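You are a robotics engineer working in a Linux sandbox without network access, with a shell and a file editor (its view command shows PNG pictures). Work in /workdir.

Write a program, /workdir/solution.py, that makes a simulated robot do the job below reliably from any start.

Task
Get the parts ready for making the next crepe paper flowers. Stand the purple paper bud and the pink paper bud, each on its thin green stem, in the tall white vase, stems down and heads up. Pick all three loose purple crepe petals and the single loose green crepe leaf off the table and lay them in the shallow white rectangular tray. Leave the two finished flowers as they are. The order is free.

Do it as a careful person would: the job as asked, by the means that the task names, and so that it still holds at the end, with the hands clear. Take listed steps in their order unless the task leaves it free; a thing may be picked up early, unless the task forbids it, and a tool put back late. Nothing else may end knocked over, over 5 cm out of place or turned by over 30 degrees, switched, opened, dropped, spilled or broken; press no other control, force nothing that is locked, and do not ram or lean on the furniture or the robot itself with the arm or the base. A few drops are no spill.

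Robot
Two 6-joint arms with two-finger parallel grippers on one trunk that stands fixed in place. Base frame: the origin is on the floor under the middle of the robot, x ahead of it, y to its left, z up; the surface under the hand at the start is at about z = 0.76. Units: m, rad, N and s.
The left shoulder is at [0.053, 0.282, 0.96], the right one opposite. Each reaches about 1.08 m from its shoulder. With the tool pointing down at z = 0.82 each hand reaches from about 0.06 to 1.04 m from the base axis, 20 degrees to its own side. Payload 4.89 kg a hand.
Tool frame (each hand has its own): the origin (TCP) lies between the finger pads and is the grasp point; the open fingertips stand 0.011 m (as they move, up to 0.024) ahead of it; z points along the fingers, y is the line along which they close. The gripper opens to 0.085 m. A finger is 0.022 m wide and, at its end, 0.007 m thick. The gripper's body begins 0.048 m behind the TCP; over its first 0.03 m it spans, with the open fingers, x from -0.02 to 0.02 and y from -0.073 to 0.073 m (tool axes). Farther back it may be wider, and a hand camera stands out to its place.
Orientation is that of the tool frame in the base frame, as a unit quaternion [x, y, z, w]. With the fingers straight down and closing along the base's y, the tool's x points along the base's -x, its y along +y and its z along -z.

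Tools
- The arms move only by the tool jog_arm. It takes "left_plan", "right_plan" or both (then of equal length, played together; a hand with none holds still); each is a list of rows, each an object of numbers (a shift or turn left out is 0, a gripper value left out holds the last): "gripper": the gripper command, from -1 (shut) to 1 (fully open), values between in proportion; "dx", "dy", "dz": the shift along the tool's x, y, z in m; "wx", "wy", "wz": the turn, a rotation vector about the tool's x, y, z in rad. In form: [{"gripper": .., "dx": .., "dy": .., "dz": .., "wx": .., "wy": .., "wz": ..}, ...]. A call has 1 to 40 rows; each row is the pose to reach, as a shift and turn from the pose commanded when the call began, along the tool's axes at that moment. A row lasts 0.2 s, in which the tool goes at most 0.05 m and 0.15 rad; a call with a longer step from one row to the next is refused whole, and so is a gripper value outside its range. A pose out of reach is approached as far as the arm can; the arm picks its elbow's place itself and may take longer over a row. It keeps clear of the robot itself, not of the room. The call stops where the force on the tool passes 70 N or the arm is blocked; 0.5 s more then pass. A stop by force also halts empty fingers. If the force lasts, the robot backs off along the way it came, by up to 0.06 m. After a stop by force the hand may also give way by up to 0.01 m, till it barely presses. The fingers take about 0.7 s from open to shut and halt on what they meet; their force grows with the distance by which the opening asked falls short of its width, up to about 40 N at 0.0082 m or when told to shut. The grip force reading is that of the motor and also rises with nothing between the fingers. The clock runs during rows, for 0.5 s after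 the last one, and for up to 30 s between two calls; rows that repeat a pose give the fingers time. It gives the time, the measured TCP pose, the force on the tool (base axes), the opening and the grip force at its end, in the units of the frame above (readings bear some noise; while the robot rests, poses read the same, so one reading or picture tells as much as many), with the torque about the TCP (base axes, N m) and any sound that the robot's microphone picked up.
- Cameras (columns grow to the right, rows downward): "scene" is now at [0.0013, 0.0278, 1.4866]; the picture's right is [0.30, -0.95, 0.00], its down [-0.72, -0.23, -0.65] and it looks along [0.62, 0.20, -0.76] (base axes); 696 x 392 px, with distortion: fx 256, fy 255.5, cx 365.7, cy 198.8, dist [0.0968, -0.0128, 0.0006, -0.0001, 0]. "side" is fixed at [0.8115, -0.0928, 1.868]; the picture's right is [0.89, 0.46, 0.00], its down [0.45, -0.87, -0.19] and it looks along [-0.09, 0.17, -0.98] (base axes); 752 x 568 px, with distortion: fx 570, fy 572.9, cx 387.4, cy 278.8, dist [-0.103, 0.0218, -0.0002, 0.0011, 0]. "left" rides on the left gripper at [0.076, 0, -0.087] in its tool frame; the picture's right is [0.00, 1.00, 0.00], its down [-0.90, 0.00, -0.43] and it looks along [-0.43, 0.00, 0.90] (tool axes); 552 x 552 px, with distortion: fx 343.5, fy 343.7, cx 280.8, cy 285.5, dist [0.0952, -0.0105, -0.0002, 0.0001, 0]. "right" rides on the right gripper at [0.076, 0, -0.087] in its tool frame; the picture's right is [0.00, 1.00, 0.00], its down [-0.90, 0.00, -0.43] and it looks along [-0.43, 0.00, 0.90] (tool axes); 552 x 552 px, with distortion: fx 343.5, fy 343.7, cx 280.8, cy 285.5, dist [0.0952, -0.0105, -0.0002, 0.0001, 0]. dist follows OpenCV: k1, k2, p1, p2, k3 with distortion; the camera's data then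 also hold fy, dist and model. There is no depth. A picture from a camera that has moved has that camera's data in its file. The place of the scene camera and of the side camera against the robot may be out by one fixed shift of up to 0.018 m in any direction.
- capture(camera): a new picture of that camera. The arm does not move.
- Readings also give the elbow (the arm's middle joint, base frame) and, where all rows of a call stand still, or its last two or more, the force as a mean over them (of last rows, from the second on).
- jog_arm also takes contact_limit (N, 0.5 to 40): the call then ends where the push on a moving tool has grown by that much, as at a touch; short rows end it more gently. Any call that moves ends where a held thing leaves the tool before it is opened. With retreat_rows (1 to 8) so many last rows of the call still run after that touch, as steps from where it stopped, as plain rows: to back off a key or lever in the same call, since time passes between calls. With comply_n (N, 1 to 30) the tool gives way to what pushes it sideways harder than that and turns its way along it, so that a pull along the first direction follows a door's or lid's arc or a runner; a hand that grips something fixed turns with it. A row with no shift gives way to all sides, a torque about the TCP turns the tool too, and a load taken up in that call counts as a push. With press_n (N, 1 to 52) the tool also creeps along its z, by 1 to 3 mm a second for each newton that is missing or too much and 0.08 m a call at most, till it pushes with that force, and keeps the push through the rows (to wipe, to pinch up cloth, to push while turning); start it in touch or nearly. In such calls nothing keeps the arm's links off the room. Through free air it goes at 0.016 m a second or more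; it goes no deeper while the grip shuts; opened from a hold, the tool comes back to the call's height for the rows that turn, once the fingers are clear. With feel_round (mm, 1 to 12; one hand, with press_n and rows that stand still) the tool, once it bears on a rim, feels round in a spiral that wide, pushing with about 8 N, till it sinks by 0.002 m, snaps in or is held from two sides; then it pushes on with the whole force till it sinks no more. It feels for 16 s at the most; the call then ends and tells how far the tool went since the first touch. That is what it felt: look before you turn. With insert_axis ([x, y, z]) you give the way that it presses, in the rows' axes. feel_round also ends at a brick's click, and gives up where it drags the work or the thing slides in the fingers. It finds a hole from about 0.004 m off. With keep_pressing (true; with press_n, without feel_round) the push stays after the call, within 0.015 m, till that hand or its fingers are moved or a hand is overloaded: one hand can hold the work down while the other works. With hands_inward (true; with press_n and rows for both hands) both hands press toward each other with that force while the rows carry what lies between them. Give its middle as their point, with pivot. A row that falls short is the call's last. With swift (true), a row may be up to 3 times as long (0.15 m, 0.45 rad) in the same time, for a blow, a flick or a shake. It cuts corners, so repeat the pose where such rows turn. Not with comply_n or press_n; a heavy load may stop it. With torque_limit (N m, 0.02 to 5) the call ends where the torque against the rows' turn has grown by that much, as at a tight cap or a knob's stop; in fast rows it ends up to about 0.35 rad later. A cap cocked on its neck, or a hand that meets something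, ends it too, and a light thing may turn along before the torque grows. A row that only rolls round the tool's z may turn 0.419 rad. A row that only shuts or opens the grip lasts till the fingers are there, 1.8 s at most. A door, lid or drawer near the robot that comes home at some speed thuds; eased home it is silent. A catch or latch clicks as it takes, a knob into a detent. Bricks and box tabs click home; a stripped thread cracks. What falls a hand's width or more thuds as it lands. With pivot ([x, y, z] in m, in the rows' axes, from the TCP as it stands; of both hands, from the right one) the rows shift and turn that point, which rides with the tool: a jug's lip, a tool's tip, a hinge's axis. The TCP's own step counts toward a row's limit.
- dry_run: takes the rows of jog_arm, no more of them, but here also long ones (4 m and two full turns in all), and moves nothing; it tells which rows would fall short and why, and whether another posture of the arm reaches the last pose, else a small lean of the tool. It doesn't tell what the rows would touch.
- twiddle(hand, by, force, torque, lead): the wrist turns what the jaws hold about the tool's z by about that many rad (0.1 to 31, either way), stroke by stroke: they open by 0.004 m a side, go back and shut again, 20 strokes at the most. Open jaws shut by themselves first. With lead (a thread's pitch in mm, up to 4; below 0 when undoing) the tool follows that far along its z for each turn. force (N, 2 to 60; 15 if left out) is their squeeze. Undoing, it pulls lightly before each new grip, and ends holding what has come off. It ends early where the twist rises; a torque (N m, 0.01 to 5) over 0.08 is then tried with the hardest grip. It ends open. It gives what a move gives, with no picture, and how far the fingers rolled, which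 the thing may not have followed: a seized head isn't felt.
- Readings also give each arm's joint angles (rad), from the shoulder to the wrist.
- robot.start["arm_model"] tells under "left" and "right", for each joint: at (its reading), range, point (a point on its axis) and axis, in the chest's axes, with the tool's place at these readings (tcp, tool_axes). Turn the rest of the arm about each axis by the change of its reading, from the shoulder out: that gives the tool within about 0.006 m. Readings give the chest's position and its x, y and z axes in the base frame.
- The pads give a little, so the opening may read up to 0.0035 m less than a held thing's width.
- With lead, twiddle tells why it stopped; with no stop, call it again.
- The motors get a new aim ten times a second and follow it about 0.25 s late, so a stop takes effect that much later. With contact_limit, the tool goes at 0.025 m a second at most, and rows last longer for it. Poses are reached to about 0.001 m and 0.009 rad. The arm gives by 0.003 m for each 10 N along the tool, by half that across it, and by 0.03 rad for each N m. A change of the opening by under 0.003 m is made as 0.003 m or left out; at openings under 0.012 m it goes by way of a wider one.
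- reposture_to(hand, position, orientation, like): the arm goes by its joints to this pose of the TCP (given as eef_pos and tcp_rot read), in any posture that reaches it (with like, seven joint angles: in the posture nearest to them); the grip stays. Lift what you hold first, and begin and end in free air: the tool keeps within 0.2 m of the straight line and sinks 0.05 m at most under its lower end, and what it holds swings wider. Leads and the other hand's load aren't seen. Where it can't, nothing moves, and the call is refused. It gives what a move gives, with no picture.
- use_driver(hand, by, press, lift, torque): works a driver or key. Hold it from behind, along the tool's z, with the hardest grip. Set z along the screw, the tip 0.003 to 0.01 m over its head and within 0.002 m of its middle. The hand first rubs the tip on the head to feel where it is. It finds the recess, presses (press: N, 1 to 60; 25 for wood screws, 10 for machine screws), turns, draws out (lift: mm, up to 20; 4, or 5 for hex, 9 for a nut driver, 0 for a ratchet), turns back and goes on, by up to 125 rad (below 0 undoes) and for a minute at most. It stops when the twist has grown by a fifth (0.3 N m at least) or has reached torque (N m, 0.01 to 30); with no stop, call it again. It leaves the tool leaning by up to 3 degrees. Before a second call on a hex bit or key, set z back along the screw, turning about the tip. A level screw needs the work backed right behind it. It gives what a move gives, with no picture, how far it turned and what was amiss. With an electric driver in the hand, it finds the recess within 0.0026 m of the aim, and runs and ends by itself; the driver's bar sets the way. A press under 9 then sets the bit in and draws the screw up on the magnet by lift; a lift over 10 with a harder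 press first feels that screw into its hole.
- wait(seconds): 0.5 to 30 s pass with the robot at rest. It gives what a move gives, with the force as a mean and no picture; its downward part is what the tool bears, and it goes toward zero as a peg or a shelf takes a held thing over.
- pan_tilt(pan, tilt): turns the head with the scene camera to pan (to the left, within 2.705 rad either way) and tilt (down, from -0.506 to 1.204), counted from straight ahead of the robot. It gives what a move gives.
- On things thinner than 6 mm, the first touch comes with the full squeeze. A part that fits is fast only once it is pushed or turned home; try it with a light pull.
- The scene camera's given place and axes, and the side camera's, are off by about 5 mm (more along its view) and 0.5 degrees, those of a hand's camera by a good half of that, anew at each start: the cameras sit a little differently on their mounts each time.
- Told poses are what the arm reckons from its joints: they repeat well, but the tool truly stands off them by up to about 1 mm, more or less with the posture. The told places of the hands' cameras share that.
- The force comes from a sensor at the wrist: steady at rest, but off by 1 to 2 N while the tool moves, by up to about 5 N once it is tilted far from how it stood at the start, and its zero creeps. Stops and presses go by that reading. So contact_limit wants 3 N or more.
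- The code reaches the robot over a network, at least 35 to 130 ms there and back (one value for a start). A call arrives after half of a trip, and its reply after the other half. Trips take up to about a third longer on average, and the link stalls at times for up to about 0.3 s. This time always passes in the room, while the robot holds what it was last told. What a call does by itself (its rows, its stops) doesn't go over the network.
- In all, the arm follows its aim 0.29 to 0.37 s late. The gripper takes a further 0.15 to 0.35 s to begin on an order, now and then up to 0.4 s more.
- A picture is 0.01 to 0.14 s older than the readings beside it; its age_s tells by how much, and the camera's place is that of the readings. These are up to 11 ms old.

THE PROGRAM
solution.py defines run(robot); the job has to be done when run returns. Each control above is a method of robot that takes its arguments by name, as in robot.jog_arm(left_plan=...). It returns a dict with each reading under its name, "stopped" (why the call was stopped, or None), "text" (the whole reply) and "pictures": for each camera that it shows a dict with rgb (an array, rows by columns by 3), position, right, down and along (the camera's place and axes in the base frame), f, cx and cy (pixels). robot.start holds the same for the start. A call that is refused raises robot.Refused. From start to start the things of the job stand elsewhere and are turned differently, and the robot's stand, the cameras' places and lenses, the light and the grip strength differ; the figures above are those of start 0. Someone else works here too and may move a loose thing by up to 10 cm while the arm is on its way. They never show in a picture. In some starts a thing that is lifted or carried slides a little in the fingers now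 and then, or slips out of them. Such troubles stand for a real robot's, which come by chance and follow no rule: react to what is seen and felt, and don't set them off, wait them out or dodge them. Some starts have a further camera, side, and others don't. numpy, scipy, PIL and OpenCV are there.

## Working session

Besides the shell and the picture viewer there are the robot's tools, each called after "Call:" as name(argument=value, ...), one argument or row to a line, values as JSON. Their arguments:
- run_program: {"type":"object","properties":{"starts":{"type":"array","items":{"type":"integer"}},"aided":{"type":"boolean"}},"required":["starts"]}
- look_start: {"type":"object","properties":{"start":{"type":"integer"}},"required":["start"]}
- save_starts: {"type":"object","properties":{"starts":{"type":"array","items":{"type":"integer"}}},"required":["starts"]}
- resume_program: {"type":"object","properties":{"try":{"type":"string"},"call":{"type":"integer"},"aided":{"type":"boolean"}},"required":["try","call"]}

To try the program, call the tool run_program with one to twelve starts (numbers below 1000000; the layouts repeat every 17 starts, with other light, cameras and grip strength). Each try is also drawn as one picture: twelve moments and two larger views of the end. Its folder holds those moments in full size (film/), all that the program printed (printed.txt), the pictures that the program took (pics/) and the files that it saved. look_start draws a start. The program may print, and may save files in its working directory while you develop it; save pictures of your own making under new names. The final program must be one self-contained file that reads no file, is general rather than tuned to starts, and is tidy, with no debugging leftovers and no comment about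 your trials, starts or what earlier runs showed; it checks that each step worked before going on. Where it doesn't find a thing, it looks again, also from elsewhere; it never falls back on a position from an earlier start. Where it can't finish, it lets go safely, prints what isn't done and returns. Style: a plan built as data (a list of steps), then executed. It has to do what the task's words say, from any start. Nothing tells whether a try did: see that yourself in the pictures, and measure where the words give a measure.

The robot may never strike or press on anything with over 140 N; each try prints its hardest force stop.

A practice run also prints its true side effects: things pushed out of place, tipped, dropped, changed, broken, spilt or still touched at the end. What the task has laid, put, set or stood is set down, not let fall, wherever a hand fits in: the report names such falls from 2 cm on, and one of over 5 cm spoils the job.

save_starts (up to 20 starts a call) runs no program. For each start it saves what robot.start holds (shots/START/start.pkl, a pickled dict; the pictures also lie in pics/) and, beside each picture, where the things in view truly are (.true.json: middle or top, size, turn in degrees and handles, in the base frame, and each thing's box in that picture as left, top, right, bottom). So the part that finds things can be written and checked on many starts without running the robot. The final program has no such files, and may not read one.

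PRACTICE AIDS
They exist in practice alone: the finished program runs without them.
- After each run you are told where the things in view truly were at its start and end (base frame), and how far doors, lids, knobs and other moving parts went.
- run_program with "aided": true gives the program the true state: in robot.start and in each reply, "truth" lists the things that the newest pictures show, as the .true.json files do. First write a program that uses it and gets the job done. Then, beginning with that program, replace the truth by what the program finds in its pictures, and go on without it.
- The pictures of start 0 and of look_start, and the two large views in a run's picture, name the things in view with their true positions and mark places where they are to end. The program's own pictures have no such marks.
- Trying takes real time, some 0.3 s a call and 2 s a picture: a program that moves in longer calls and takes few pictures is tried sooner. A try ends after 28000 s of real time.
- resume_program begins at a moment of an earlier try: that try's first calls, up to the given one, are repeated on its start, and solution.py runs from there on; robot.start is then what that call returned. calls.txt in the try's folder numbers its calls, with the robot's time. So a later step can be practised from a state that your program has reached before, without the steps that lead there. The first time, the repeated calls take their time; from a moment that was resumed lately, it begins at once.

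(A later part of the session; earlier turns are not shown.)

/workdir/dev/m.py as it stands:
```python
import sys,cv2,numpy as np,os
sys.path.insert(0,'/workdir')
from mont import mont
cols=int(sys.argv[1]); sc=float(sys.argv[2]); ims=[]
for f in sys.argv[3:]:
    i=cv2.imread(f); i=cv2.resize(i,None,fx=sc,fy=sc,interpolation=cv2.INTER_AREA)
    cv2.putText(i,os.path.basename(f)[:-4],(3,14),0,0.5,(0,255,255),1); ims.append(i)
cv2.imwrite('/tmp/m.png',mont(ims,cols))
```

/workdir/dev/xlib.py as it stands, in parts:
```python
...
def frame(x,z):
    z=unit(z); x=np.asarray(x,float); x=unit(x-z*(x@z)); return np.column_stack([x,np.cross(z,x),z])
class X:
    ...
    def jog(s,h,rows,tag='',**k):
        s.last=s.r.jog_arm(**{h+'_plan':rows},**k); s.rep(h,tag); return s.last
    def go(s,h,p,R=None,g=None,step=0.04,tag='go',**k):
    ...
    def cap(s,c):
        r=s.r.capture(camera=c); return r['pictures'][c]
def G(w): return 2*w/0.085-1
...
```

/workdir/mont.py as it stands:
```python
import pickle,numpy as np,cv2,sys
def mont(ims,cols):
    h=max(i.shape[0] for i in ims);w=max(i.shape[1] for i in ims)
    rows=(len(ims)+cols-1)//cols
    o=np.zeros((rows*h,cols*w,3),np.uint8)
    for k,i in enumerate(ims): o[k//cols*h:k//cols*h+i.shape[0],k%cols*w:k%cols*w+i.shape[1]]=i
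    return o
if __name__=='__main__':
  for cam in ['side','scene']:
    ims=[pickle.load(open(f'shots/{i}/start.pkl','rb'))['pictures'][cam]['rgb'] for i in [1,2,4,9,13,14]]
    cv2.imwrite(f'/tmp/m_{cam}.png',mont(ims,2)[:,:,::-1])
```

Call:
run_program(
  starts=[0],
  aided=true,
)

```text
start 0: the program ran to its end; ended at 107 s after 79 calls; force stops 0; side effects: none; picture: runs/004_start0/film.png
truly, at the start (base frame, m): paper bud middle [0.934, 0.126, 0.767], turned -88.0 degrees; tall vase middle [0.99, -0.079, 0.855], turned -103.0 degrees; paper bud middle [0.975, 0.131, 0.767], turned -91.0 degrees; crepe petal middle [0.887, -0.214, 0.761], its own corners [[0.874, -0.189, 0.762], [0.868, -0.229, 0.762], [0.903, -0.233, 0.762], [0.905, -0.192, 0.762]], 100% lying open; petal tray middle [0.484, 0.07, 0.771], turned -147.0 degrees; crepe petal middle [0.717, 0.032, 0.761], its own corners [[0.691, 0.021, 0.762], [0.731, 0.011, 0.762], [0.737, 0.047, 0.762], [0.696, 0.052, 0.761]], 100% lying open; crepe petal middle [0.813, 0.156, 0.761], its own corners [[0.791, 0.138, 0.762], [0.831, 0.14, 0.762], [0.828, 0.175, 0.762], [0.788, 0.17, 0.761]], 100% lying open; crepe leaf middle [0.65, -0.25, 0.762], its own corners [[0.607, -0.264, 0.76], [0.681, -0.263, 0.76], [0.68, -0.236, 0.766], [0.607, -0.24, 0.766]], 100% lying open
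truly, at the end (base frame, m): paper bud middle [0.934, 0.126, 0.767], turned -88.0 degrees; tall vase middle [0.99, -0.079, 0.855], turned -103.0 degrees; paper bud middle [0.975, 0.131, 0.767], turned -91.0 degrees; crepe petal middle [0.887, -0.214, 0.761], its own corners [[0.874, -0.189, 0.762], [0.868, -0.229, 0.762], [0.903, -0.233, 0.762], [0.905, -0.192, 0.762]], 100% lying open; petal tray middle [0.484, 0.07, 0.771], turned -147.0 degrees; crepe petal middle [0.451, 0.045, 0.773], its own corners [[0.433, 0.06, 0.765], [0.457, 0.029, 0.767], [0.467, 0.036, 0.767], [0.444, 0.067, 0.764]], 52% lying open; crepe petal middle [0.514, 0.09, 0.768], its own corners [[0.534, 0.097, 0.767], [0.524, 0.101, 0.765], [0.498, 0.078, 0.769], [0.511, 0.076, 0.765]], 64% lying open; crepe leaf middle [0.48, 0.063, 0.775], its own corners [[0.44, 0.059, 0.778], [0.505, 0.054, 0.772], [0.51, 0.071, 0.772], [0.44, 0.068, 0.787]], 72% lying open; ball tool middle [1.025, 0.128, 0.765], turned -86.0 degrees; crumpled paper scrap middle [1.117, -0.081, 0.772], turned 10.0 degrees; scrap dish middle [1.135, -0.09, 0.78], turned -90.0 degrees; crumpled paper scrap middle [1.152, -0.079, 0.772], turned -40.0 degrees; crumpled paper scrap middle [1.135, -0.109, 0.772], turned -90.0 degrees; pink paper flower middle [1.075, -0.261, 0.792], turned -90.0 degrees; florist wire middle [0.81, 0.403, 0.761]; florist wire middle [0.81, 0.424, 0.761]
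truly, parts that move: glue gun trigger turns from 0 (shut) to 18 (open) degrees: -0 at the start, -0 to -0 on the way, -0 at the end; glue gun switch turns from -12 (shut) to 12 (open) degrees: -12 at the start, -12 to -12 on the way, -12 at the end
696, 0.7983] F [0.4, 0.3, 0.9] gap 0.0015 gf 40.2 stop None []
 t 71.7 p [0.4841, 0.0697, 0.7984] F [0.8, 0.2, 0.9] gap 0.0396 gf 0.0 stop None []
go t 73.8 p [0.4833, 0.0692, 0.9102] F [0.4, 0.9, -0.3] gap 0.0396 gf 0.1 stop None []
[{'name': 'crepe petal', 'centre': [0.887, -0.214, 0.761], 'corners': [[0.897, -0.171, 0.76], [0.887, -0.17, 0.76], [0.882, -0.258, 0.76], [0.884, -0.258, 0.76]], 'top_z': 0.763, 'own_corners': [[0.874, -0.189, 0.762], [0.868, -0.229, 0.762], [0.903, -0.233, 0.762], [0.905, -0.192, 0.762]], 'lies_open': 1.0}, {'name': 'crepe petal', 'centre': [0.451, 0.045, 0.773], 'corners': [[0.473, 0.009, 0.784], [0.429, 0.083, 0.773], [0.426, 0.081, 0.772], [0.472, 0.009, 0.783]], 'top_z': 0.784, 'own_corners': [[0.433, 0.06, 0.765], [0.457, 0.029, 0.767], [0.467, 0.036, 0.767], [0.444, 0.067, 0.764]], 'lies_open': 0.52}, {'name': 'crepe petal', 'centre': [0.514, 0.09, 0.768], 'corners': [[0.529, 0.107, 0.774], [0.494, 0.11, 0.764], [0.5, 0.075, 0.776], [0.532, 0.068, 0.765]], 'top_z': 0.781, 'own_corners': [[0.534, 0.097, 0.767], [0.524, 0.101, 0.765], [0.498, 0.078, 0.769], [0.511, 0.076, 0.765]], 'lies_open': 0.64}, {'name': 'crepe leaf', 'centre': [0.48, 0.063, 0.775], 'corners': [[0.556, 0.053, 0.769], [0.403, 0.066, 0.788], [0.403, 0.061, 0.782], [0.556, 0.051, 0.77]], 'top_z': 0.788, 'own_corners': [[0.44, 0.059, 0.778], [0.505, 0.054, 0.772], [0.51, 0.071, 0.772], [0.44, 0.068, 0.787]], 'lies_open': 0.72}]
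go t 77.3 p [0.4985, -0.2992, 1.1502] F [0.3, 0.8, 1.0] gap 0.0396 gf 0.1 stop None []
go t 79.5 p [0.6004, 0.15, 0.9994] F [0.0, -0.2, 0.5] gap 0.0304 gf 0.0 stop None []
go t 83.0 p [0.6011, -0.15, 1.1508] F [-4.1, -2.4, -7.9] gap 0.0396 gf 0.1 stop None []
go t 86.4 p [0.5991, 0.1499, 1.0002] F [-0.3, 0.2, 0.1] gap 0.0304 gf 0.0 stop None []
 t 88.0 p [0.5992, 0.1499, 1.0005] F [-0.2, -0.1, 0.4] gap 0.0144 gf 0.1 stop None []
 t 89.7 p [0.5992, 0.1499, 1.0005] F [-0.3, -0.2, 0.1] gap 0.0456 gf 0.1 stop None []
go t 93.0 p [0.4997, 0.3497, 1.1489] F [-0.1, -0.4, 0.2] gap 0.0853 gf 0.0 stop None []
go t 96.0 p [0.8489, -0.1189, 1.0992] F [-1.5, 1.0, -3.0] gap 0.0396 gf 0.0 stop None []
go t 98.1 p [0.7503, -0.14, 0.9207] F [-4.1, 1.4, -6.4] gap 0.0396 gf 0.0 stop None []
go t 101.9 p [0.5017, -0.2997, 1.1495] F [0.5, 0.8, 0.3] gap 0.0396 gf 0.1 stop None []
go t 105.3 p [0.9001, 0.1599, 0.9009] F [0.1, -0.3, 0.5] gap 0.0853 gf 0.1 stop None []
go t 106.8 p [0.8995, 0.08, 0.8497] F [-0.2, 0.4, 0.9] gap 0.0853 gf 0.1 stop None []
```

```bash
cd /workdir; cut -c1-200 runs/004_start0/printed.txt | head -60; ls runs/004_start0/pics/*.png | xargs -n1 basename | tr '\n' ' '; python3 dev/m.py 6 0.55 $(ls runs/004_start0/pics/*.png | tail -n +5 | head -27)
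```

```text
go t 2.0 p [0.4995, -0.3497, 1.15] F [-0.3, 1.5, -0.2] gap 0.0853 gf 0.0 stop None []
go t 4.7 p [0.7164, 0.0316, 0.9099] F [0.1, -0.5, 0.6] gap 0.03 gf 0.1 stop None []
go t 6.3 p [0.7169, 0.0316, 0.8001] F [0.2, 0.1, 0.4] gap 0.03 gf 0.1 stop None []
go t 8.2 p [0.7176, 0.032, 0.7847] F [0.1, 0.2, 1.1] gap 0.03 gf 0.0 stop stopped in row 6 (left hand): the force on the tool changed by as much as was asked; the commanded pose now lies on the row's 
shut t 11.7 p [0.7178, 0.0318, 0.7853] F [0.4, 1.0, 4.5] gap 0.0015 gf 39.7 stop None []
go t 14.0 p [0.7175, 0.0322, 0.9079] F [-0.5, -0.5, -0.3] gap 0.0015 gf 39.3 stop None []
go t 16.4 p [0.4498, 0.0492, 0.9082] F [0.2, -0.2, 0.1] gap 0.0015 gf 39.8 stop None []
go t 17.9 p [0.4498, 0.0475, 0.806] F [-0.2, 0.0, 0.3] gap 0.0015 gf 39.1 stop None []
go t 19.6 p [0.4516, 0.0487, 0.796] F [-0.2, -0.5, 0.2] gap 0.0015 gf 40.0 stop None []
 t 22.3 p [0.4513, 0.0486, 0.7961] F [-0.4, -0.2, 0.4] gap 0.04 gf 0.0 stop None []
go t 24.4 p [0.4503, 0.0487, 0.9105] F [-0.7, 0.0, -0.3] gap 0.04 gf 0.0 stop None []
[{'name': 'crepe petal', 'centre': [0.887, -0.214, 0.761], 'corners': [[0.897, -0.171, 0.76], [0.887, -0.17, 0.76], [0.882, -0.258, 0.76], [0.884, -0.258, 0.76]], 'top_z': 0.763, 'own_corners': [[0.87
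go t 27.5 p [0.8126, 0.1565, 0.9091] F [-0.3, -0.5, -0.4] gap 0.0349 gf 0.1 stop None []
go t 29.0 p [0.8137, 0.1559, 0.7998] F [-0.2, -0.1, 0.2] gap 0.0349 gf 0.0 stop None []
go t 31.0 p [0.8137, 0.1557, 0.7841] F [0.1, 0.1, 0.8] gap 0.0349 gf 0.1 stop stopped in row 7 (left hand): the force on the tool changed by as much as was asked; the commanded pose now lies on the ro
shut t 34.9 p [0.8138, 0.1557, 0.7855] F [-0.8, 0.2, 5.0] gap 0.0015 gf 40.1 stop None []
go t 37.2 p [0.8125, 0.1562, 0.9073] F [0.2, -0.4, -0.1] gap 0.0015 gf 39.6 stop None []
go t 41.3 p [0.5182, 0.0914, 0.9092] F [0.0, -0.1, 0.1] gap 0.0015 gf 40.0 stop None []
go t 42.8 p [0.517, 0.0916, 0.8058] F [0.2, 0.1, 0.2] gap 0.0015 gf 39.2 stop None []
go t 44.4 p [0.5178, 0.0922, 0.796] F [0.1, 0.4, 0.3] gap 0.0015 gf 39.7 stop None []
 t 46.8 p [0.5179, 0.0925, 0.7961] F [-0.4, 0.2, 0.0] gap 0.0405 gf 0.0 stop None []
go t 48.9 p [0.5171, 0.0916, 0.9104] F [0.2, -0.2, 0.0] gap 0.0405 gf 0.1 stop None []
[{'name': 'crepe petal', 'centre': [0.887, -0.214, 0.761], 'corners': [[0.897, -0.171, 0.76], [0.887, -0.17, 0.76], [0.882, -0.258, 0.76], [0.884, -0.258, 0.76]], 'top_z': 0.763, 'own_corners': [[0.87
go t 51.7 p [0.5017, 0.3499, 1.15] F [0.3, 0.0, 0.1] gap 0.0405 gf 0.1 stop None []
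go t 54.1 p [0.6496, -0.249, 0.9098] F [0.1, 0.8, 0.3] gap 0.04 gf 0.0 stop None []
go t 55.6 p [0.6507, -0.2506, 0.8001] F [0.0, 1.0, 0.5] gap 0.04 gf 0.0 stop None []
go t 57.7 p [0.6508, -0.2504, 0.7826] F [0.4, 0.6, 1.7] gap 0.04 gf 0.1 stop stopped in row 7 (right hand): the force on the tool changed by as much as was asked; the commanded pose now lies on the ro
shut t 60.4 p [0.6508, -0.2506, 0.7845] F [1.3, 1.4, 4.5] gap 0.0015 gf 40.0 stop None []
go t 62.7 p [0.6499, -0.2498, 0.9082] F [0.4, 0.7, 0.2] gap 0.0015 gf 39.7 stop None []
go t 65.7 p [0.4839, 0.0706, 0.9083] F [0.6, 0.1, 0.3] gap 0.0015 gf 39.5 stop None []
go t 67.2 p [0.4843, 0.0707, 0.8085] F [0.1, 0.3, 1.2] gap 0.0015 gf 39.8 stop None []
go t 68.7 p [0.484, 0.0696, 0.7983] F [0.4, 0.3, 0.9] gap 0.0015 gf 40.2 stop None []
 t 71.7 p [0.4841, 0.0697, 0.7984] F [0.8, 0.2, 0.9] gap 0.0396 gf 0.0 stop None []
go t 73.8 p [0.4833, 0.0692, 0.9102] F [0.4, 0.9, -0.3] gap 0.0396 gf 0.1 stop None []
[{'name': 'crepe petal', 'centre': [0.887, -0.214, 0.761], 'corners': [[0.897, -0.171, 0.76], [0.887, -0.17, 0.76], [0.882, -0.258, 0.76], [0.884, -0.258, 0.76]], 'top_z': 0.763, 'own_corners': [[0.87
go t 77.3 p [0.4985, -0.2992, 1.1502] F [0.3, 0.8, 1.0] gap 0.0396 gf 0.1 stop None []
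go t 79.5 p [0.6004, 0.15, 0.9994] F [0.0, -0.2, 0.5] gap 0.0304 gf 0.0 stop None []
go t 83.0 p [0.6011, -0.15, 1.1508] F [-4.1, -2.4, -7.9] gap 0.0396 gf 0.1 stop None []
go t 86.4 p [0.5991, 0.1499, 1.0002] F [-0.3, 0.2, 0.1] gap 0.0304 gf 0.0 stop None []
 t 88.0 p [0.5992, 0.1499, 1.0005] F [-0.2, -0.1, 0.4] gap 0.0144 gf 0.1 stop None []
 t 89.7 p [0.5992, 0.1499, 1.0005] F [-0.3, -0.2, 0.1] gap 0.0456 gf 0.1 stop None []
go t 93.0 p [0.4997, 0.3497, 1.1489] F [-0.1, -0.4, 0.2] gap 0.0853 gf 0.0 stop None []
go t 96.0 p [0.8489, -0.1189, 1.0992] F [-1.5, 1.0, -3.0] gap 0.0396 gf 0.0 stop None []
go t 98.1 p [0.7503, -0.14, 0.9207] F [-4.1, 1.4, -6.4] gap 0.0396 gf 0.0 stop None []
go t 101.9 p [0.5017, -0.2997, 1.1495] F [0.5, 0.8, 0.3] gap 0.0396 gf 0.1 stop None []
go t 105.3 p [0.9001, 0.1599, 0.9009] F [0.1, -0.3, 0.5] gap 0.0853 gf 0.1 stop None []
go t 106.8 p [0.8995, 0.08, 0.8497] F [-0.2, 0.4, 0.9] gap 0.0853 gf 0.1 stop None []
000_left.png 000_right.png 000_scene.png 000_side.png 003_left.png 007_left.png 010_left.png 012_left.png 014_left.png 018_left.png 020_left.png 023_left.png 024_side.png 026_left.png 030_left.png 032_left.png 035_left.png 037_left.png 041_left.png 043_left.png 046_left.png 047_side.png 051_right.png 054_right.png 057_right.png 059_right.png 062_right.png 065_right.png 068_right.png 070_right.png 071_side.png 077_right.png 079_right.png 081_right.png 084_right.png 088_right.png 090_right.png 094_left.png 096_left.png 
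```

View /tmp/m.png

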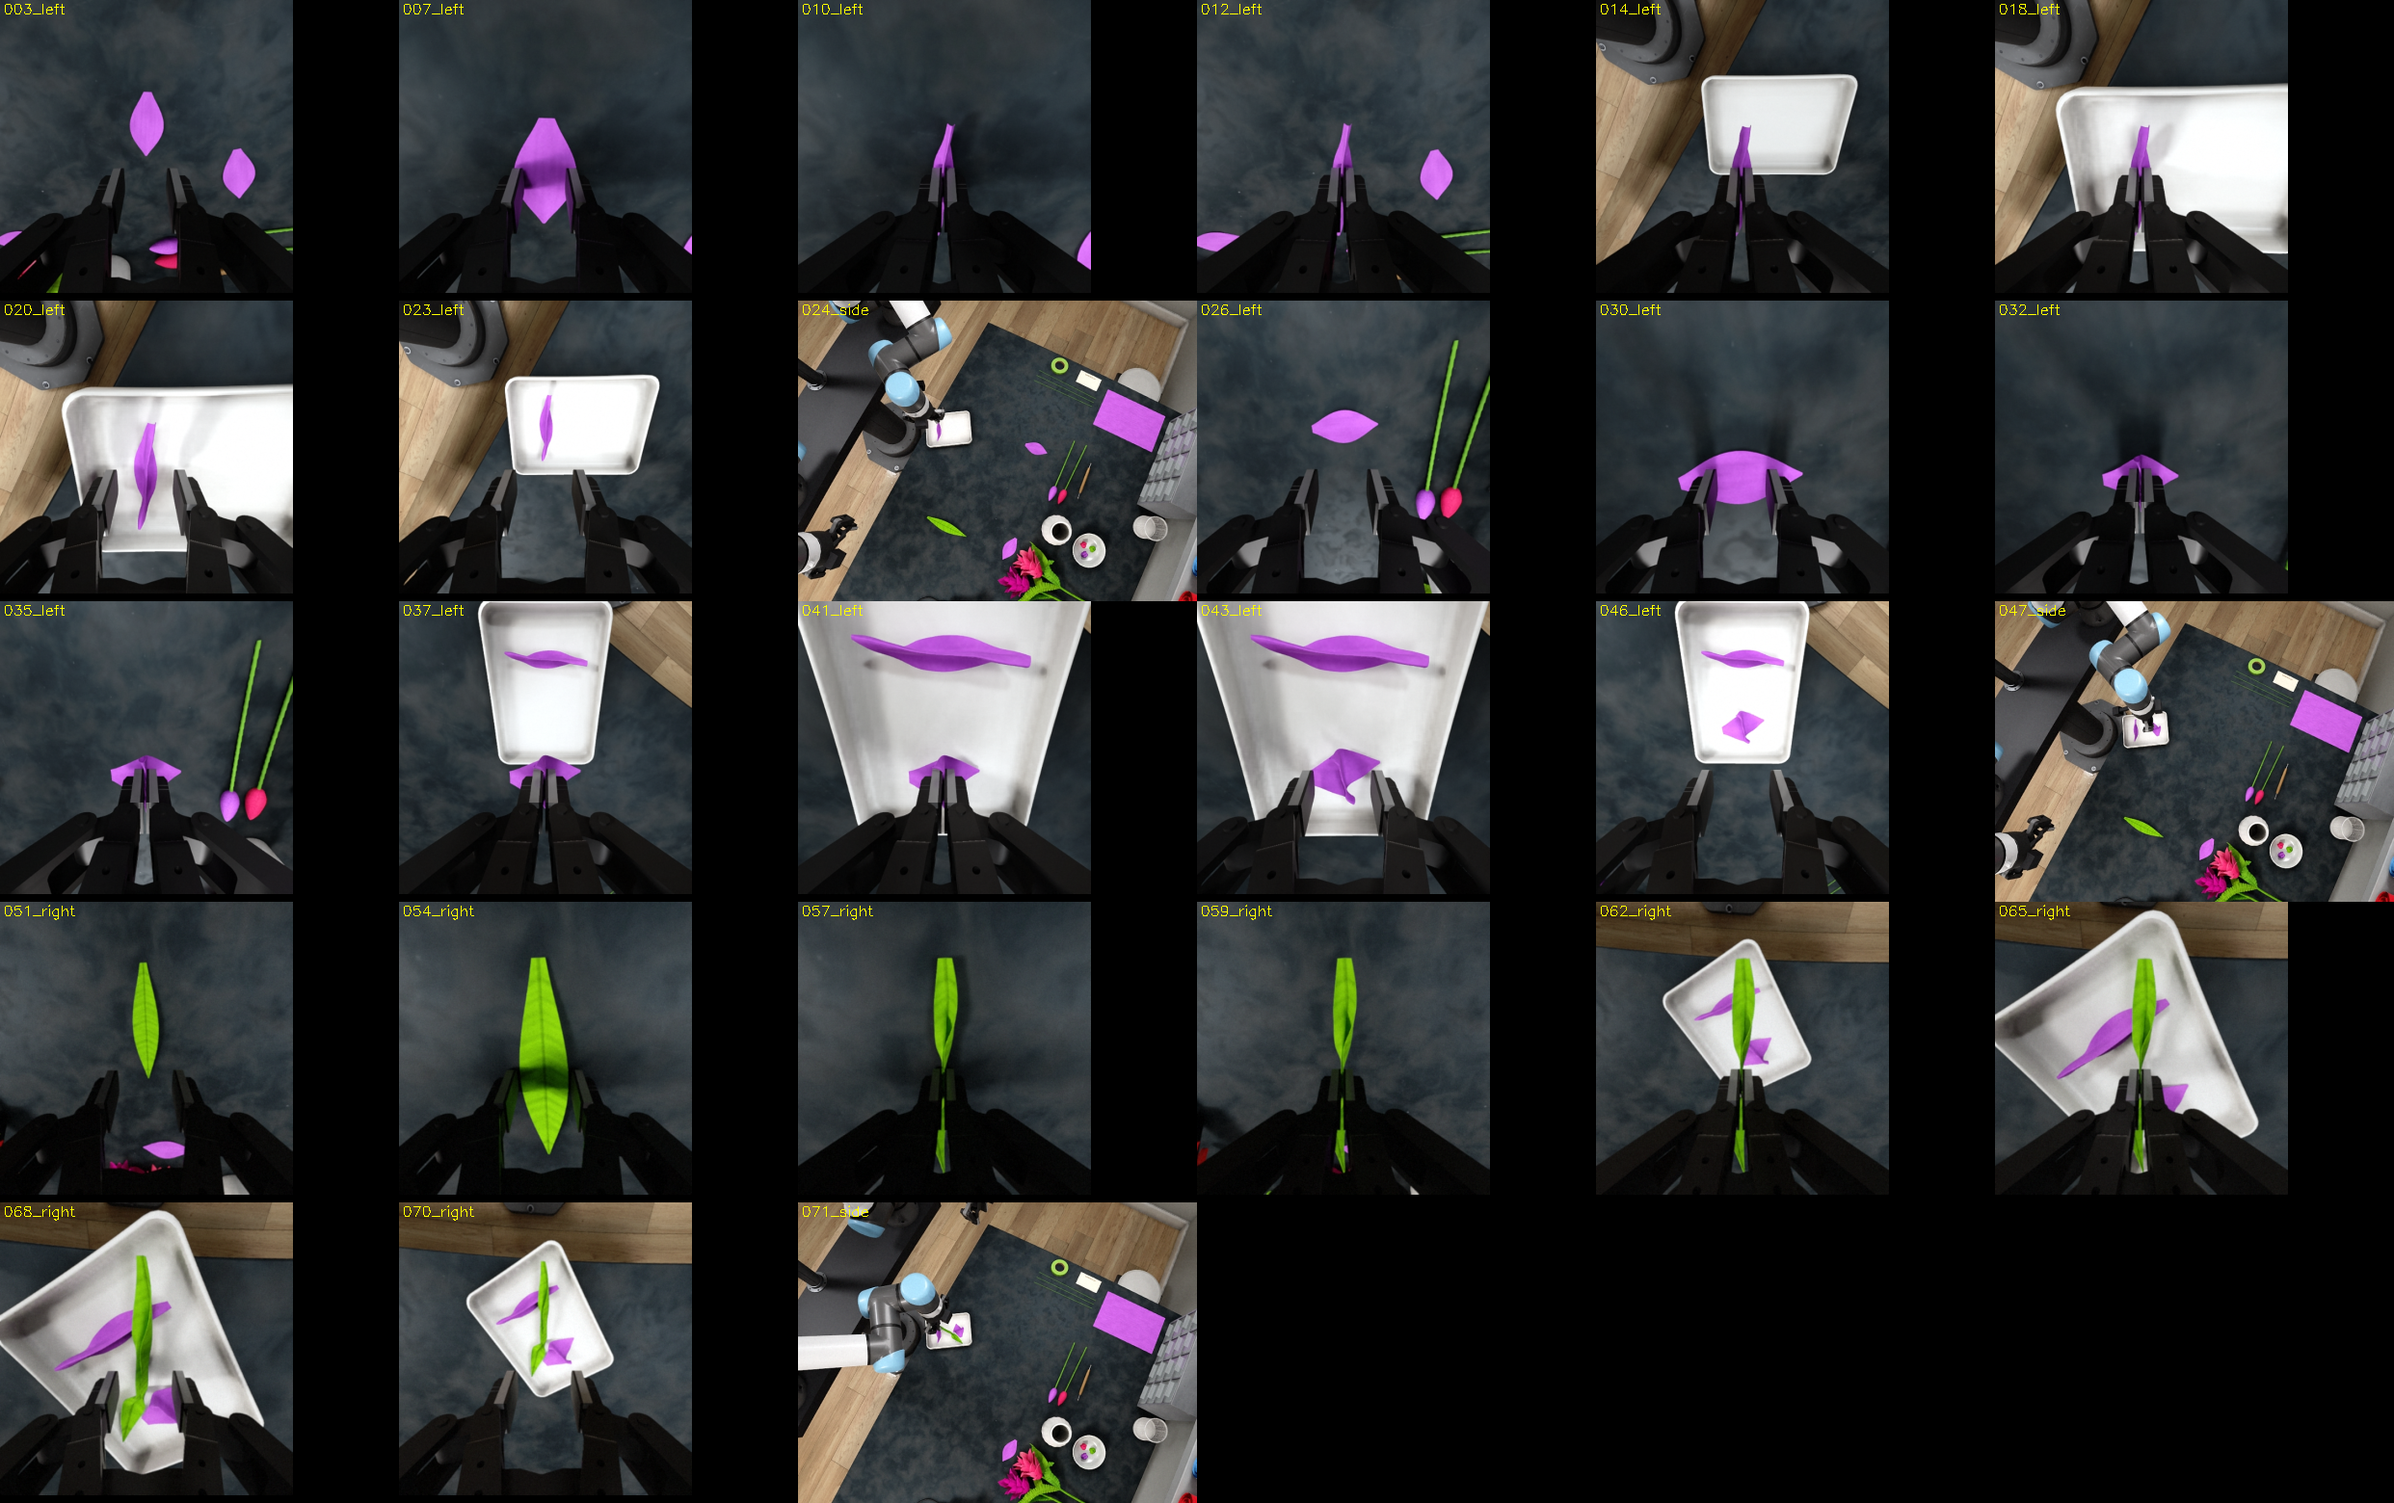

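```bash
cd /workdir; python3 dev/m.py 4 0.9 $(ls runs/004_start0/pics/*.png | tail -n 8)
```

```text
(no output)
```

View /tmp/m.png

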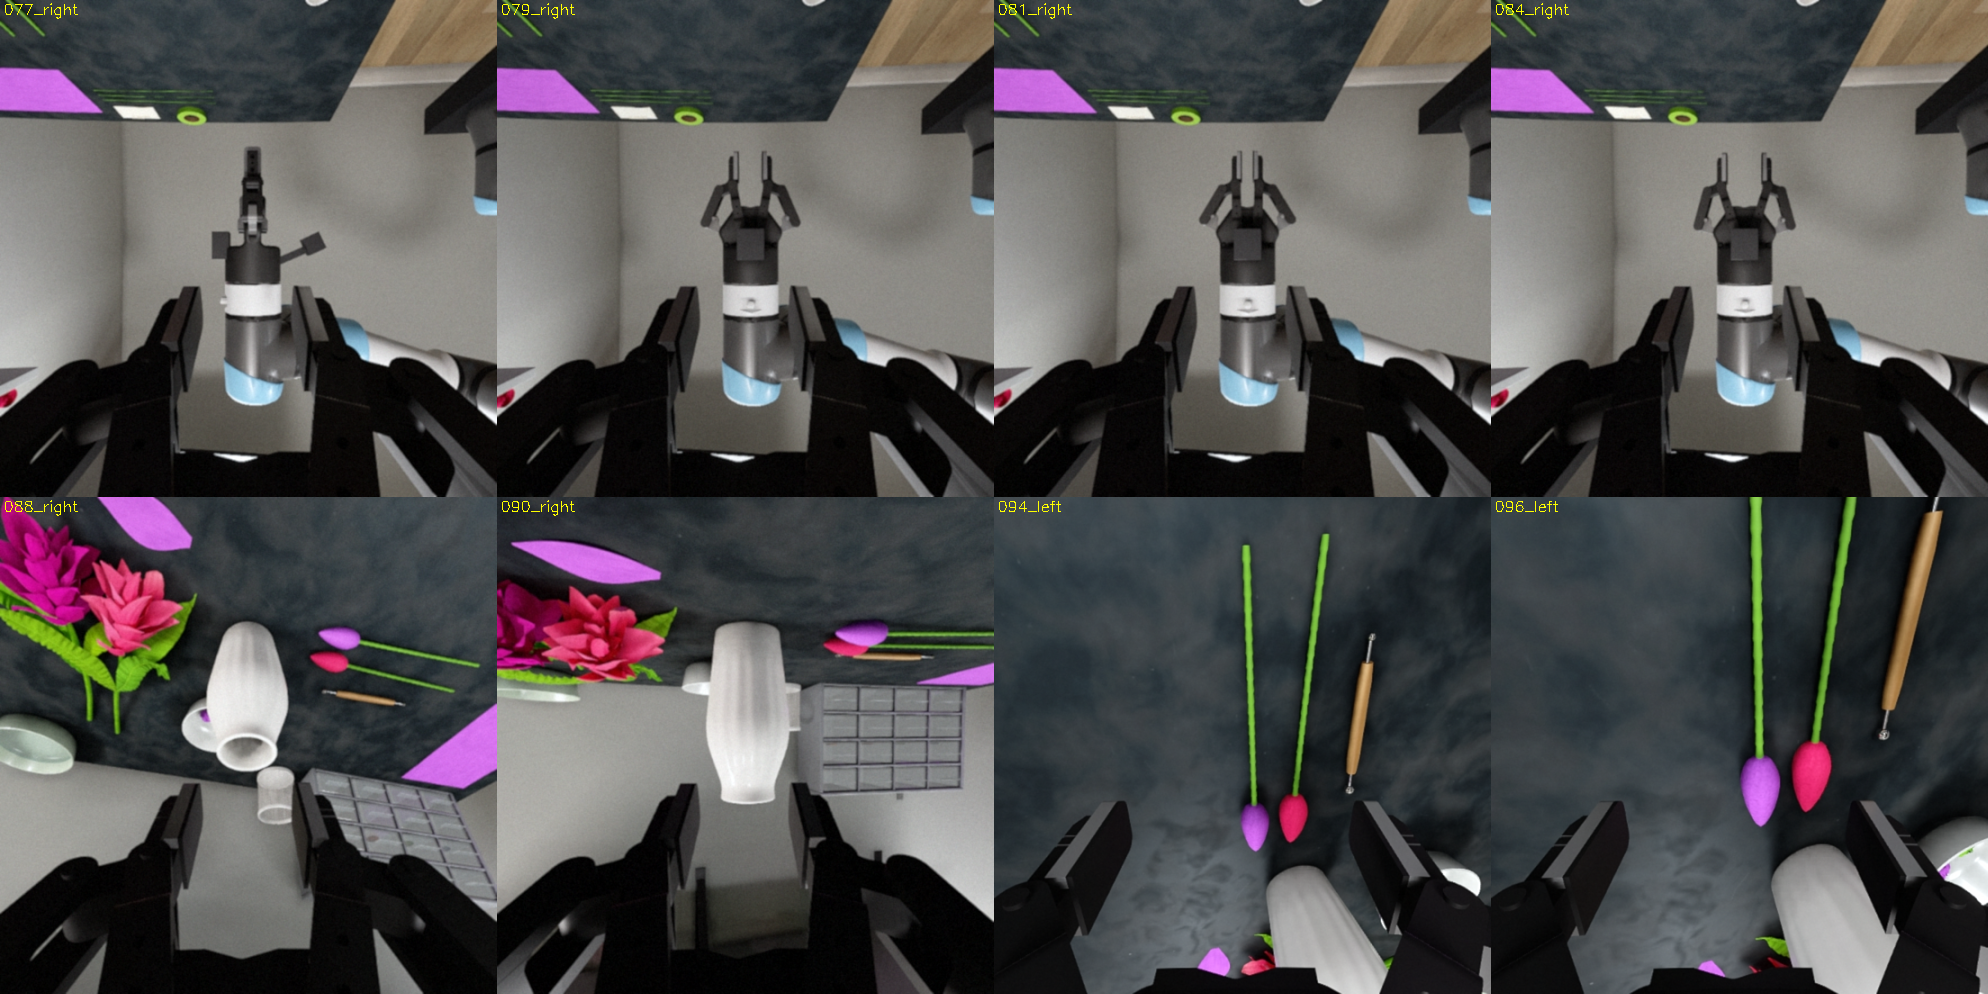

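```bash
cd /workdir; cat > dev/vis.py <<'E'
import numpy as np, cv2, json
def load(path):
    p=json.load(open(path[:-4]+'.json')); p={k:(np.array(v) if isinstance(v,list) else v) for k,v in p.items()}
    p['rgb']=cv2.imread(path)[:,:,::-1].copy(); return p
def proj(p,P):
    d=np.asarray(P,float)-p['position']; z=d@p['along']; x=d@p['right']/z; y=d@p['down']/z
    k1,k2,p1,p2,k3=p['dist']; r=x*x+y*y; s=1+k1*r+k2*r*r
    return np.stack([p['f']*(x*s+2*p1*x*y+p2*(r+2*x*x))+p['cx'],p['fy']*(y*s+p1*(r+2*y*y)+2*p2*x*y)+p['cy']],-1)
def rect(p,o,u,v,ur,vr,res=0.0005,grid=0.02,gam=1):
    a=np.arange(ur[0],ur[1],res); b=np.arange(vr[1],vr[0],-res)
    P=np.asarray(o)+a[None,:,None]*np.asarray(u)+b[:,None,None]*np.asarray(v)
    m=proj(p,P).astype(np.float32); im=cv2.remap(p['rgb'],m[...,0],m[...,1],cv2.INTER_CUBIC)
    im=((im/255.)**gam*255).astype(np.uint8)[:,:,::-1].copy(); ov=im.copy()
    for g in np.arange(np.ceil(ur[0]/grid),ur[1]/grid)*grid:
        c=int(round((g-ur[0])/res)); cv2.line(ov,(c,0),(c,len(b)),(0,255,255),1); cv2.putText(im,'%d'%round(g*1000),(c-10,12),0,0.35,(0,0,255),1)
    for g in np.arange(np.ceil(vr[0]/grid),vr[1]/grid)*grid:
        c=int(round((vr[1]-g)/res)); cv2.line(ov,(0,c),(len(a),c),(0,255,255),1); cv2.putText(im,'%d'%round(g*1000),(0,c),0,0.35,(0,0,255),1)
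    return cv2.addWeighted(im,0.75,ov,0.25,0)
E
cat > /tmp/a.py <<'E'
import sys; sys.path[:0]=['/workdir','/workdir/dev']
from vis import *; from mont import mont
d='runs/004_start0/pics/'
ims=[rect(load(d+f),[0.6,0.15,1.0],[-1,0,0],[0,0,1],(-0.1,0.14),(-0.04,0.32),gam=0.6) for f in ['077_right.png','081_right.png','084_right.png']]
p=load(d+'090_right.png'); c=np.array([0.99,-0.079,0.76]); w=c-p['position']; w[2]=0; w/=np.linalg.norm(w)
ims.append(rect(p,c,[w[1],-w[0],0],[0,0,1],(-0.07,0.07),(-0.02,0.22),res=0.00035,grid=0.01))
ims.append(rect(load(d+'094_left.png'),[0.934,0.126,0.767],[1,0,0],[0,1,0],(-0.03,0.11),(-0.14,0.14),res=0.0004,grid=0.01))
cv2.imwrite('/tmp/m.png',np.hstack([np.pad(i,((0,721-i.shape[0]),(0,0),(0,0))) for i in ims]))
E
python3 /tmp/a.py
```

```text
(no output)
```

View /tmp/m.png

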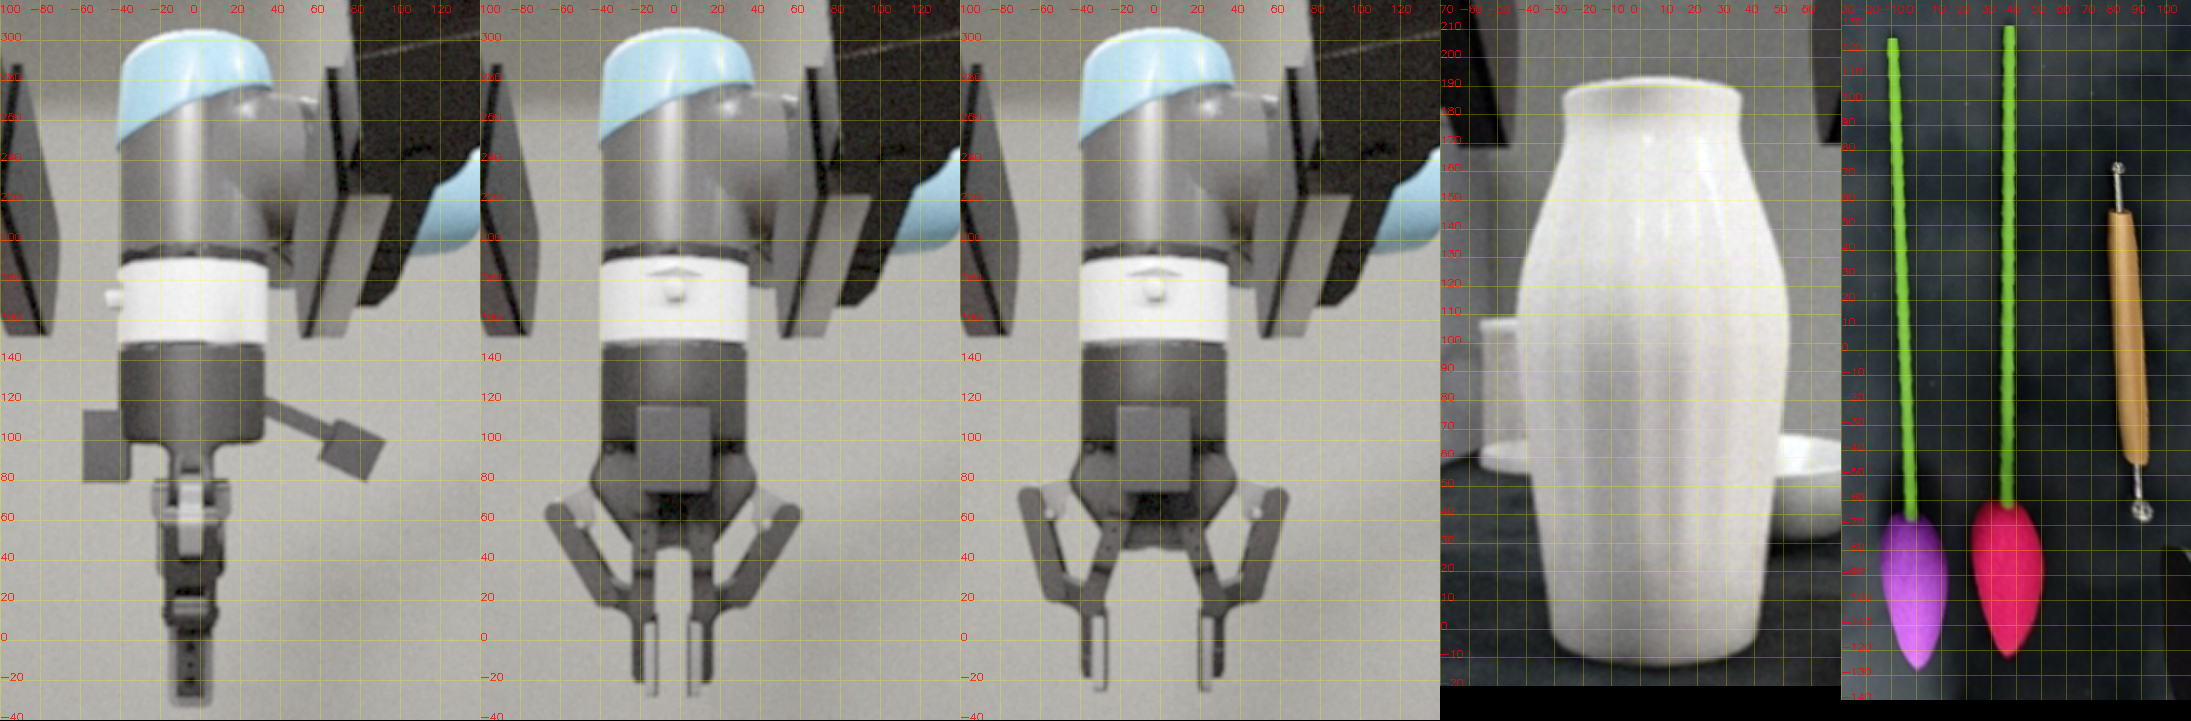

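```bash
cd /workdir; cat > dev/e3.py <<'E'
def state(x,p):
    T=[t for t in x.r.capture(camera='side')['truth'] if 'crepe' in t['name']]
    t=min(T,key=lambda t:np.linalg.norm(np.array(t['centre'][:2])-p[:2])); print('   STATE',t['centre'],t['top_z'],t['lies_open'])
def trial(x,h,p,R,w0,w1,f=3):
    print('TRIAL',p,w0,w1)
    x.go(h,p+[0,0,0.04],R,g=G(w0),tag='')
    x.go(h,p+[0,0,0.01],R,step=0.004,contact_limit=3)
    x.jog(h,[{'gripper':G(w)} for w in np.linspace(w0,w1,6)[1:]],'shut',press_n=f);x.cap(h)
    x.go(h,p+[0,0,0.15],R,step=0.02)
    x.go(h,p+[0,0.1,0.15],R);x.go(h,p+[0,0,0.15],R);x.cap(h)
    x.go(h,p+[0,0,0.03],R,step=0.02)
    x.jog(h,[{'gripper':G(w)} for w in np.linspace(w1,w0,4)[1:]])
    x.go(h,p+[0,0,0.12],R);x.cap(h)
def run(robot):
    x=X(robot); D=[0,0,-1]
    h='left'; x.go('right',[0.5,-0.35,1.15])
    a=np.array([0.567,-0.068,0.76]); b=np.array([0.663,0.056,0.76]); c=np.array([0.737,-0.314,0.76]); d=np.array([0.5,-0.35,0.76])
    a,b,c,d=[q+[0.15,0.1,0] for q in (a,b,c,d)]
    x.go(h,a+[0,0,0.15],frame([-1,0.15,0],D))
    trial(x,h,a,frame([-1,0.15,0],D),0.062,0.036)
    trial(x,h,b,frame([-1,-0.08,0],D),0.062,0.026)
    x.go(h,[0.5,0.35,1.15],frame([-1,0,0],D)); state(x,a); state(x,b)
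    h='right'
    x.go(h,d+[0,0,0.15],frame([-1,0,0],D))
    trial(x,h,d,frame([-1,0,0],D),0.046,0.02)
    x.go(h,c+[0,0,0.15],frame([-0.09,-1,0],D))
    trial(x,h,c,frame([-0.09,-1,0],D),0.062,0.016)
    x.go(h,[0.5,-0.45,1.15],frame([-1,0,0],D)); state(x,d); state(x,c)
E
cat dev/xlib.py dev/e3.py > solution.py
```

```text
(no output)
```

Call:
run_program(
  starts=[0],
  aided=true,
)

```text
start 0: the program ran to its end; ended at 106 s after 58 calls; force stops 0; side effects: pink flower was to be left alone; picture: runs/005_start0/film.png
truly, at the start (base frame, m): paper bud middle [0.934, 0.126, 0.767], turned -88.0 degrees; tall vase middle [0.99, -0.079, 0.855], turned -103.0 degrees; paper bud middle [0.975, 0.131, 0.767], turned -91.0 degrees; crepe petal middle [0.887, -0.214, 0.761], its own corners [[0.874, -0.189, 0.762], [0.868, -0.229, 0.762], [0.903, -0.233, 0.762], [0.905, -0.192, 0.762]], 100% lying open; petal tray middle [0.484, 0.07, 0.771], turned -147.0 degrees; crepe petal middle [0.717, 0.032, 0.761], its own corners [[0.691, 0.021, 0.762], [0.731, 0.011, 0.762], [0.737, 0.047, 0.762], [0.696, 0.052, 0.761]], 100% lying open; crepe petal middle [0.813, 0.156, 0.761], its own corners [[0.791, 0.138, 0.762], [0.831, 0.14, 0.762], [0.828, 0.175, 0.762], [0.788, 0.17, 0.761]], 100% lying open; crepe leaf middle [0.65, -0.25, 0.762], its own corners [[0.607, -0.264, 0.76], [0.681, -0.263, 0.76], [0.68, -0.236, 0.766], [0.607, -0.24, 0.766]], 100% lying open
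truly, at the end (base frame, m): paper bud middle [0.934, 0.126, 0.767], turned -88.0 degrees; tall vase middle [0.99, -0.079, 0.855], turned -103.0 degrees; paper bud middle [0.975, 0.131, 0.767], turned -91.0 degrees; crepe petal middle [0.887, -0.214, 0.761], its own corners [[0.874, -0.189, 0.762], [0.868, -0.229, 0.762], [0.903, -0.233, 0.762], [0.905, -0.192, 0.761]], 100% lying open; petal tray middle [0.484, 0.07, 0.771], turned -147.0 degrees; crepe petal middle [0.716, 0.032, 0.763], its own corners [[0.69, 0.021, 0.761], [0.73, 0.012, 0.76], [0.736, 0.046, 0.761], [0.696, 0.051, 0.762]], 100% lying open; crepe petal middle [0.814, 0.155, 0.768], its own corners [[0.791, 0.141, 0.762], [0.832, 0.142, 0.762], [0.83, 0.171, 0.763], [0.789, 0.166, 0.763]], 98% lying open; crepe leaf middle [0.649, -0.252, 0.763], its own corners [[0.606, -0.263, 0.764], [0.679, -0.262, 0.771], [0.679, -0.24, 0.762], [0.606, -0.239, 0.764]], 100% lying open
truly, parts that move: glue gun trigger turns from 0 (shut) to 18 (open) degrees: -0 at the start, -0 to -0 on the way, -0 at the end; glue gun switch turns from -12 (shut) to 12 (open) degrees: -12 at the start, -12 to -12 on the way, -12 at the end
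, 0.3] gap 0.0624 gf 0.0 stop None []
go t 57.0 p [0.4983, 0.3502, 1.1485] F [0.0, -0.3, 0.3] gap 0.0624 gf 0.0 stop None []
   STATE [0.716, 0.032, 0.763] 0.765 1.0
   STATE [0.814, 0.155, 0.768] 0.773 0.98
go t 59.6 p [0.6494, -0.2493, 0.9095] F [0.0, 0.1, 1.0] gap 0.0853 gf 0.2 stop None []
TRIAL [ 0.65 -0.25  0.76] 0.046 0.02
 t 61.0 p [0.6502, -0.2505, 0.8001] F [0.0, 0.7, 1.2] gap 0.0461 gf 0.1 stop None []
go t 63.1 p [0.6503, -0.2503, 0.7817] F [0.2, 0.0, 2.2] gap 0.0461 gf 0.1 stop stopped in row 7 (right hand): the force on the tool changed by as much as was asked; the commanded pose now lies on the row's line, as far along as the tool got []
shut t 70.5 p [0.6506, -0.2504, 0.7843] F [0.0, -0.1, 3.7] gap 0.02 gf 0.9 stop None []
go t 72.8 p [0.6493, -0.2499, 0.9093] F [1.0, 1.0, 0.8] gap 0.02 gf 0.2 stop None []
go t 74.4 p [0.65, -0.1497, 0.91] F [-0.2, 0.4, 0.5] gap 0.02 gf 0.2 stop None []
go t 75.7 p [0.6507, -0.2503, 0.9099] F [0.3, 0.3, 0.8] gap 0.02 gf 0.3 stop None []
go t 77.9 p [0.6493, -0.2503, 0.79] F [-0.2, 0.6, 0.9] gap 0.02 gf 0.6 stop None []
 t 79.7 p [0.6493, -0.2505, 0.7899] F [-0.2, 0.7, 0.8] gap 0.0463 gf 0.2 stop None []
go t 81.0 p [0.6502, -0.2502, 0.8799] F [-0.1, 0.9, 0.9] gap 0.0463 gf 0.0 stop None []
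go t 84.2 p [0.8873, -0.2146, 0.911] F [-0.3, 0.6, 0.8] gap 0.0463 gf 0.1 stop None []
TRIAL [ 0.887 -0.214  0.76 ] 0.062 0.016
 t 85.5 p [0.8885, -0.2142, 0.8071] F [-2.3, -1.5, 13.8] gap 0.0648 gf 3.1 stop None []
go t 86.7 p [0.8893, -0.2141, 0.8074] F [-1.4, 0.8, 4.2] gap 0.0644 gf 0.4 stop stopped in row 3 (right hand): the force on the tool changed by as much as was asked; the commanded pose now lies on the row's line, as far along as the tool got []
shut t 89.7 p [0.8898, -0.2137, 0.8084] F [-0.4, 0.7, 0.8] gap 0.016 gf 0.0 stop None []
go t 91.8 p [0.886, -0.2144, 0.9102] F [0.2, -0.5, -0.3] gap 0.016 gf 0.1 stop None []
go t 93.2 p [0.8869, -0.1141, 0.9102] F [-0.7, 0.0, 0.3] gap 0.016 gf 0.1 stop None []
go t 95.5 p [0.8876, -0.213, 0.9107] F [-0.1, 1.0, 1.2] gap 0.016 gf 0.2 stop None []
go t 98.7 p [0.8862, -0.2148, 0.7898] F [-0.1, 0.5, 1.0] gap 0.016 gf 0.1 stop None []
 t 100.9 p [0.8862, -0.2148, 0.7897] F [0.2, 0.5, 0.0] gap 0.062 gf 0.0 stop None []
go t 102.4 p [0.8872, -0.2145, 0.8806] F [-0.3, 0.4, 0.5] gap 0.062 gf 0.0 stop None []
go t 106.1 p [0.5008, -0.4511, 1.1503] F [0.2, 1.2, 0.2] gap 0.062 gf 0.0 stop None []
   STATE [0.649, -0.252, 0.763] 0.771 1.0
   STATE [0.887, -0.214, 0.761] 0.763 1.0
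```

```bash
cd /workdir; R=$(ls -d runs/* | tail -1); grep -E "TRIAL|STATE|shut" $R/printed.txt | cut -c1-150;  python3 dev/m.py 6 0.6 $(ls $R/pics/*_{left,right}.png | grep -v /000_)
```

```text
TRIAL [0.717 0.032 0.76 ] 0.062 0.036
shut t 11.4 p [0.7178, 0.0321, 0.7829] F [-0.1, 0.2, 4.5] gap 0.0356 gf 0.6 stop None []
TRIAL [0.813 0.156 0.76 ] 0.062 0.026
shut t 42.7 p [0.8128, 0.1555, 0.7837] F [0.1, 0.1, 2.6] gap 0.0252 gf 0.0 stop None []
   STATE [0.716, 0.032, 0.763] 0.765 1.0
   STATE [0.814, 0.155, 0.768] 0.773 0.98
TRIAL [ 0.65 -0.25  0.76] 0.046 0.02
shut t 70.5 p [0.6506, -0.2504, 0.7843] F [0.0, -0.1, 3.7] gap 0.02 gf 0.9 stop None []
TRIAL [ 0.887 -0.214  0.76 ] 0.062 0.016
shut t 89.7 p [0.8898, -0.2137, 0.8084] F [-0.4, 0.7, 0.8] gap 0.016 gf 0.0 stop None []
   STATE [0.649, -0.252, 0.763] 0.771 1.0
   STATE [0.887, -0.214, 0.761] 0.763 1.0
```

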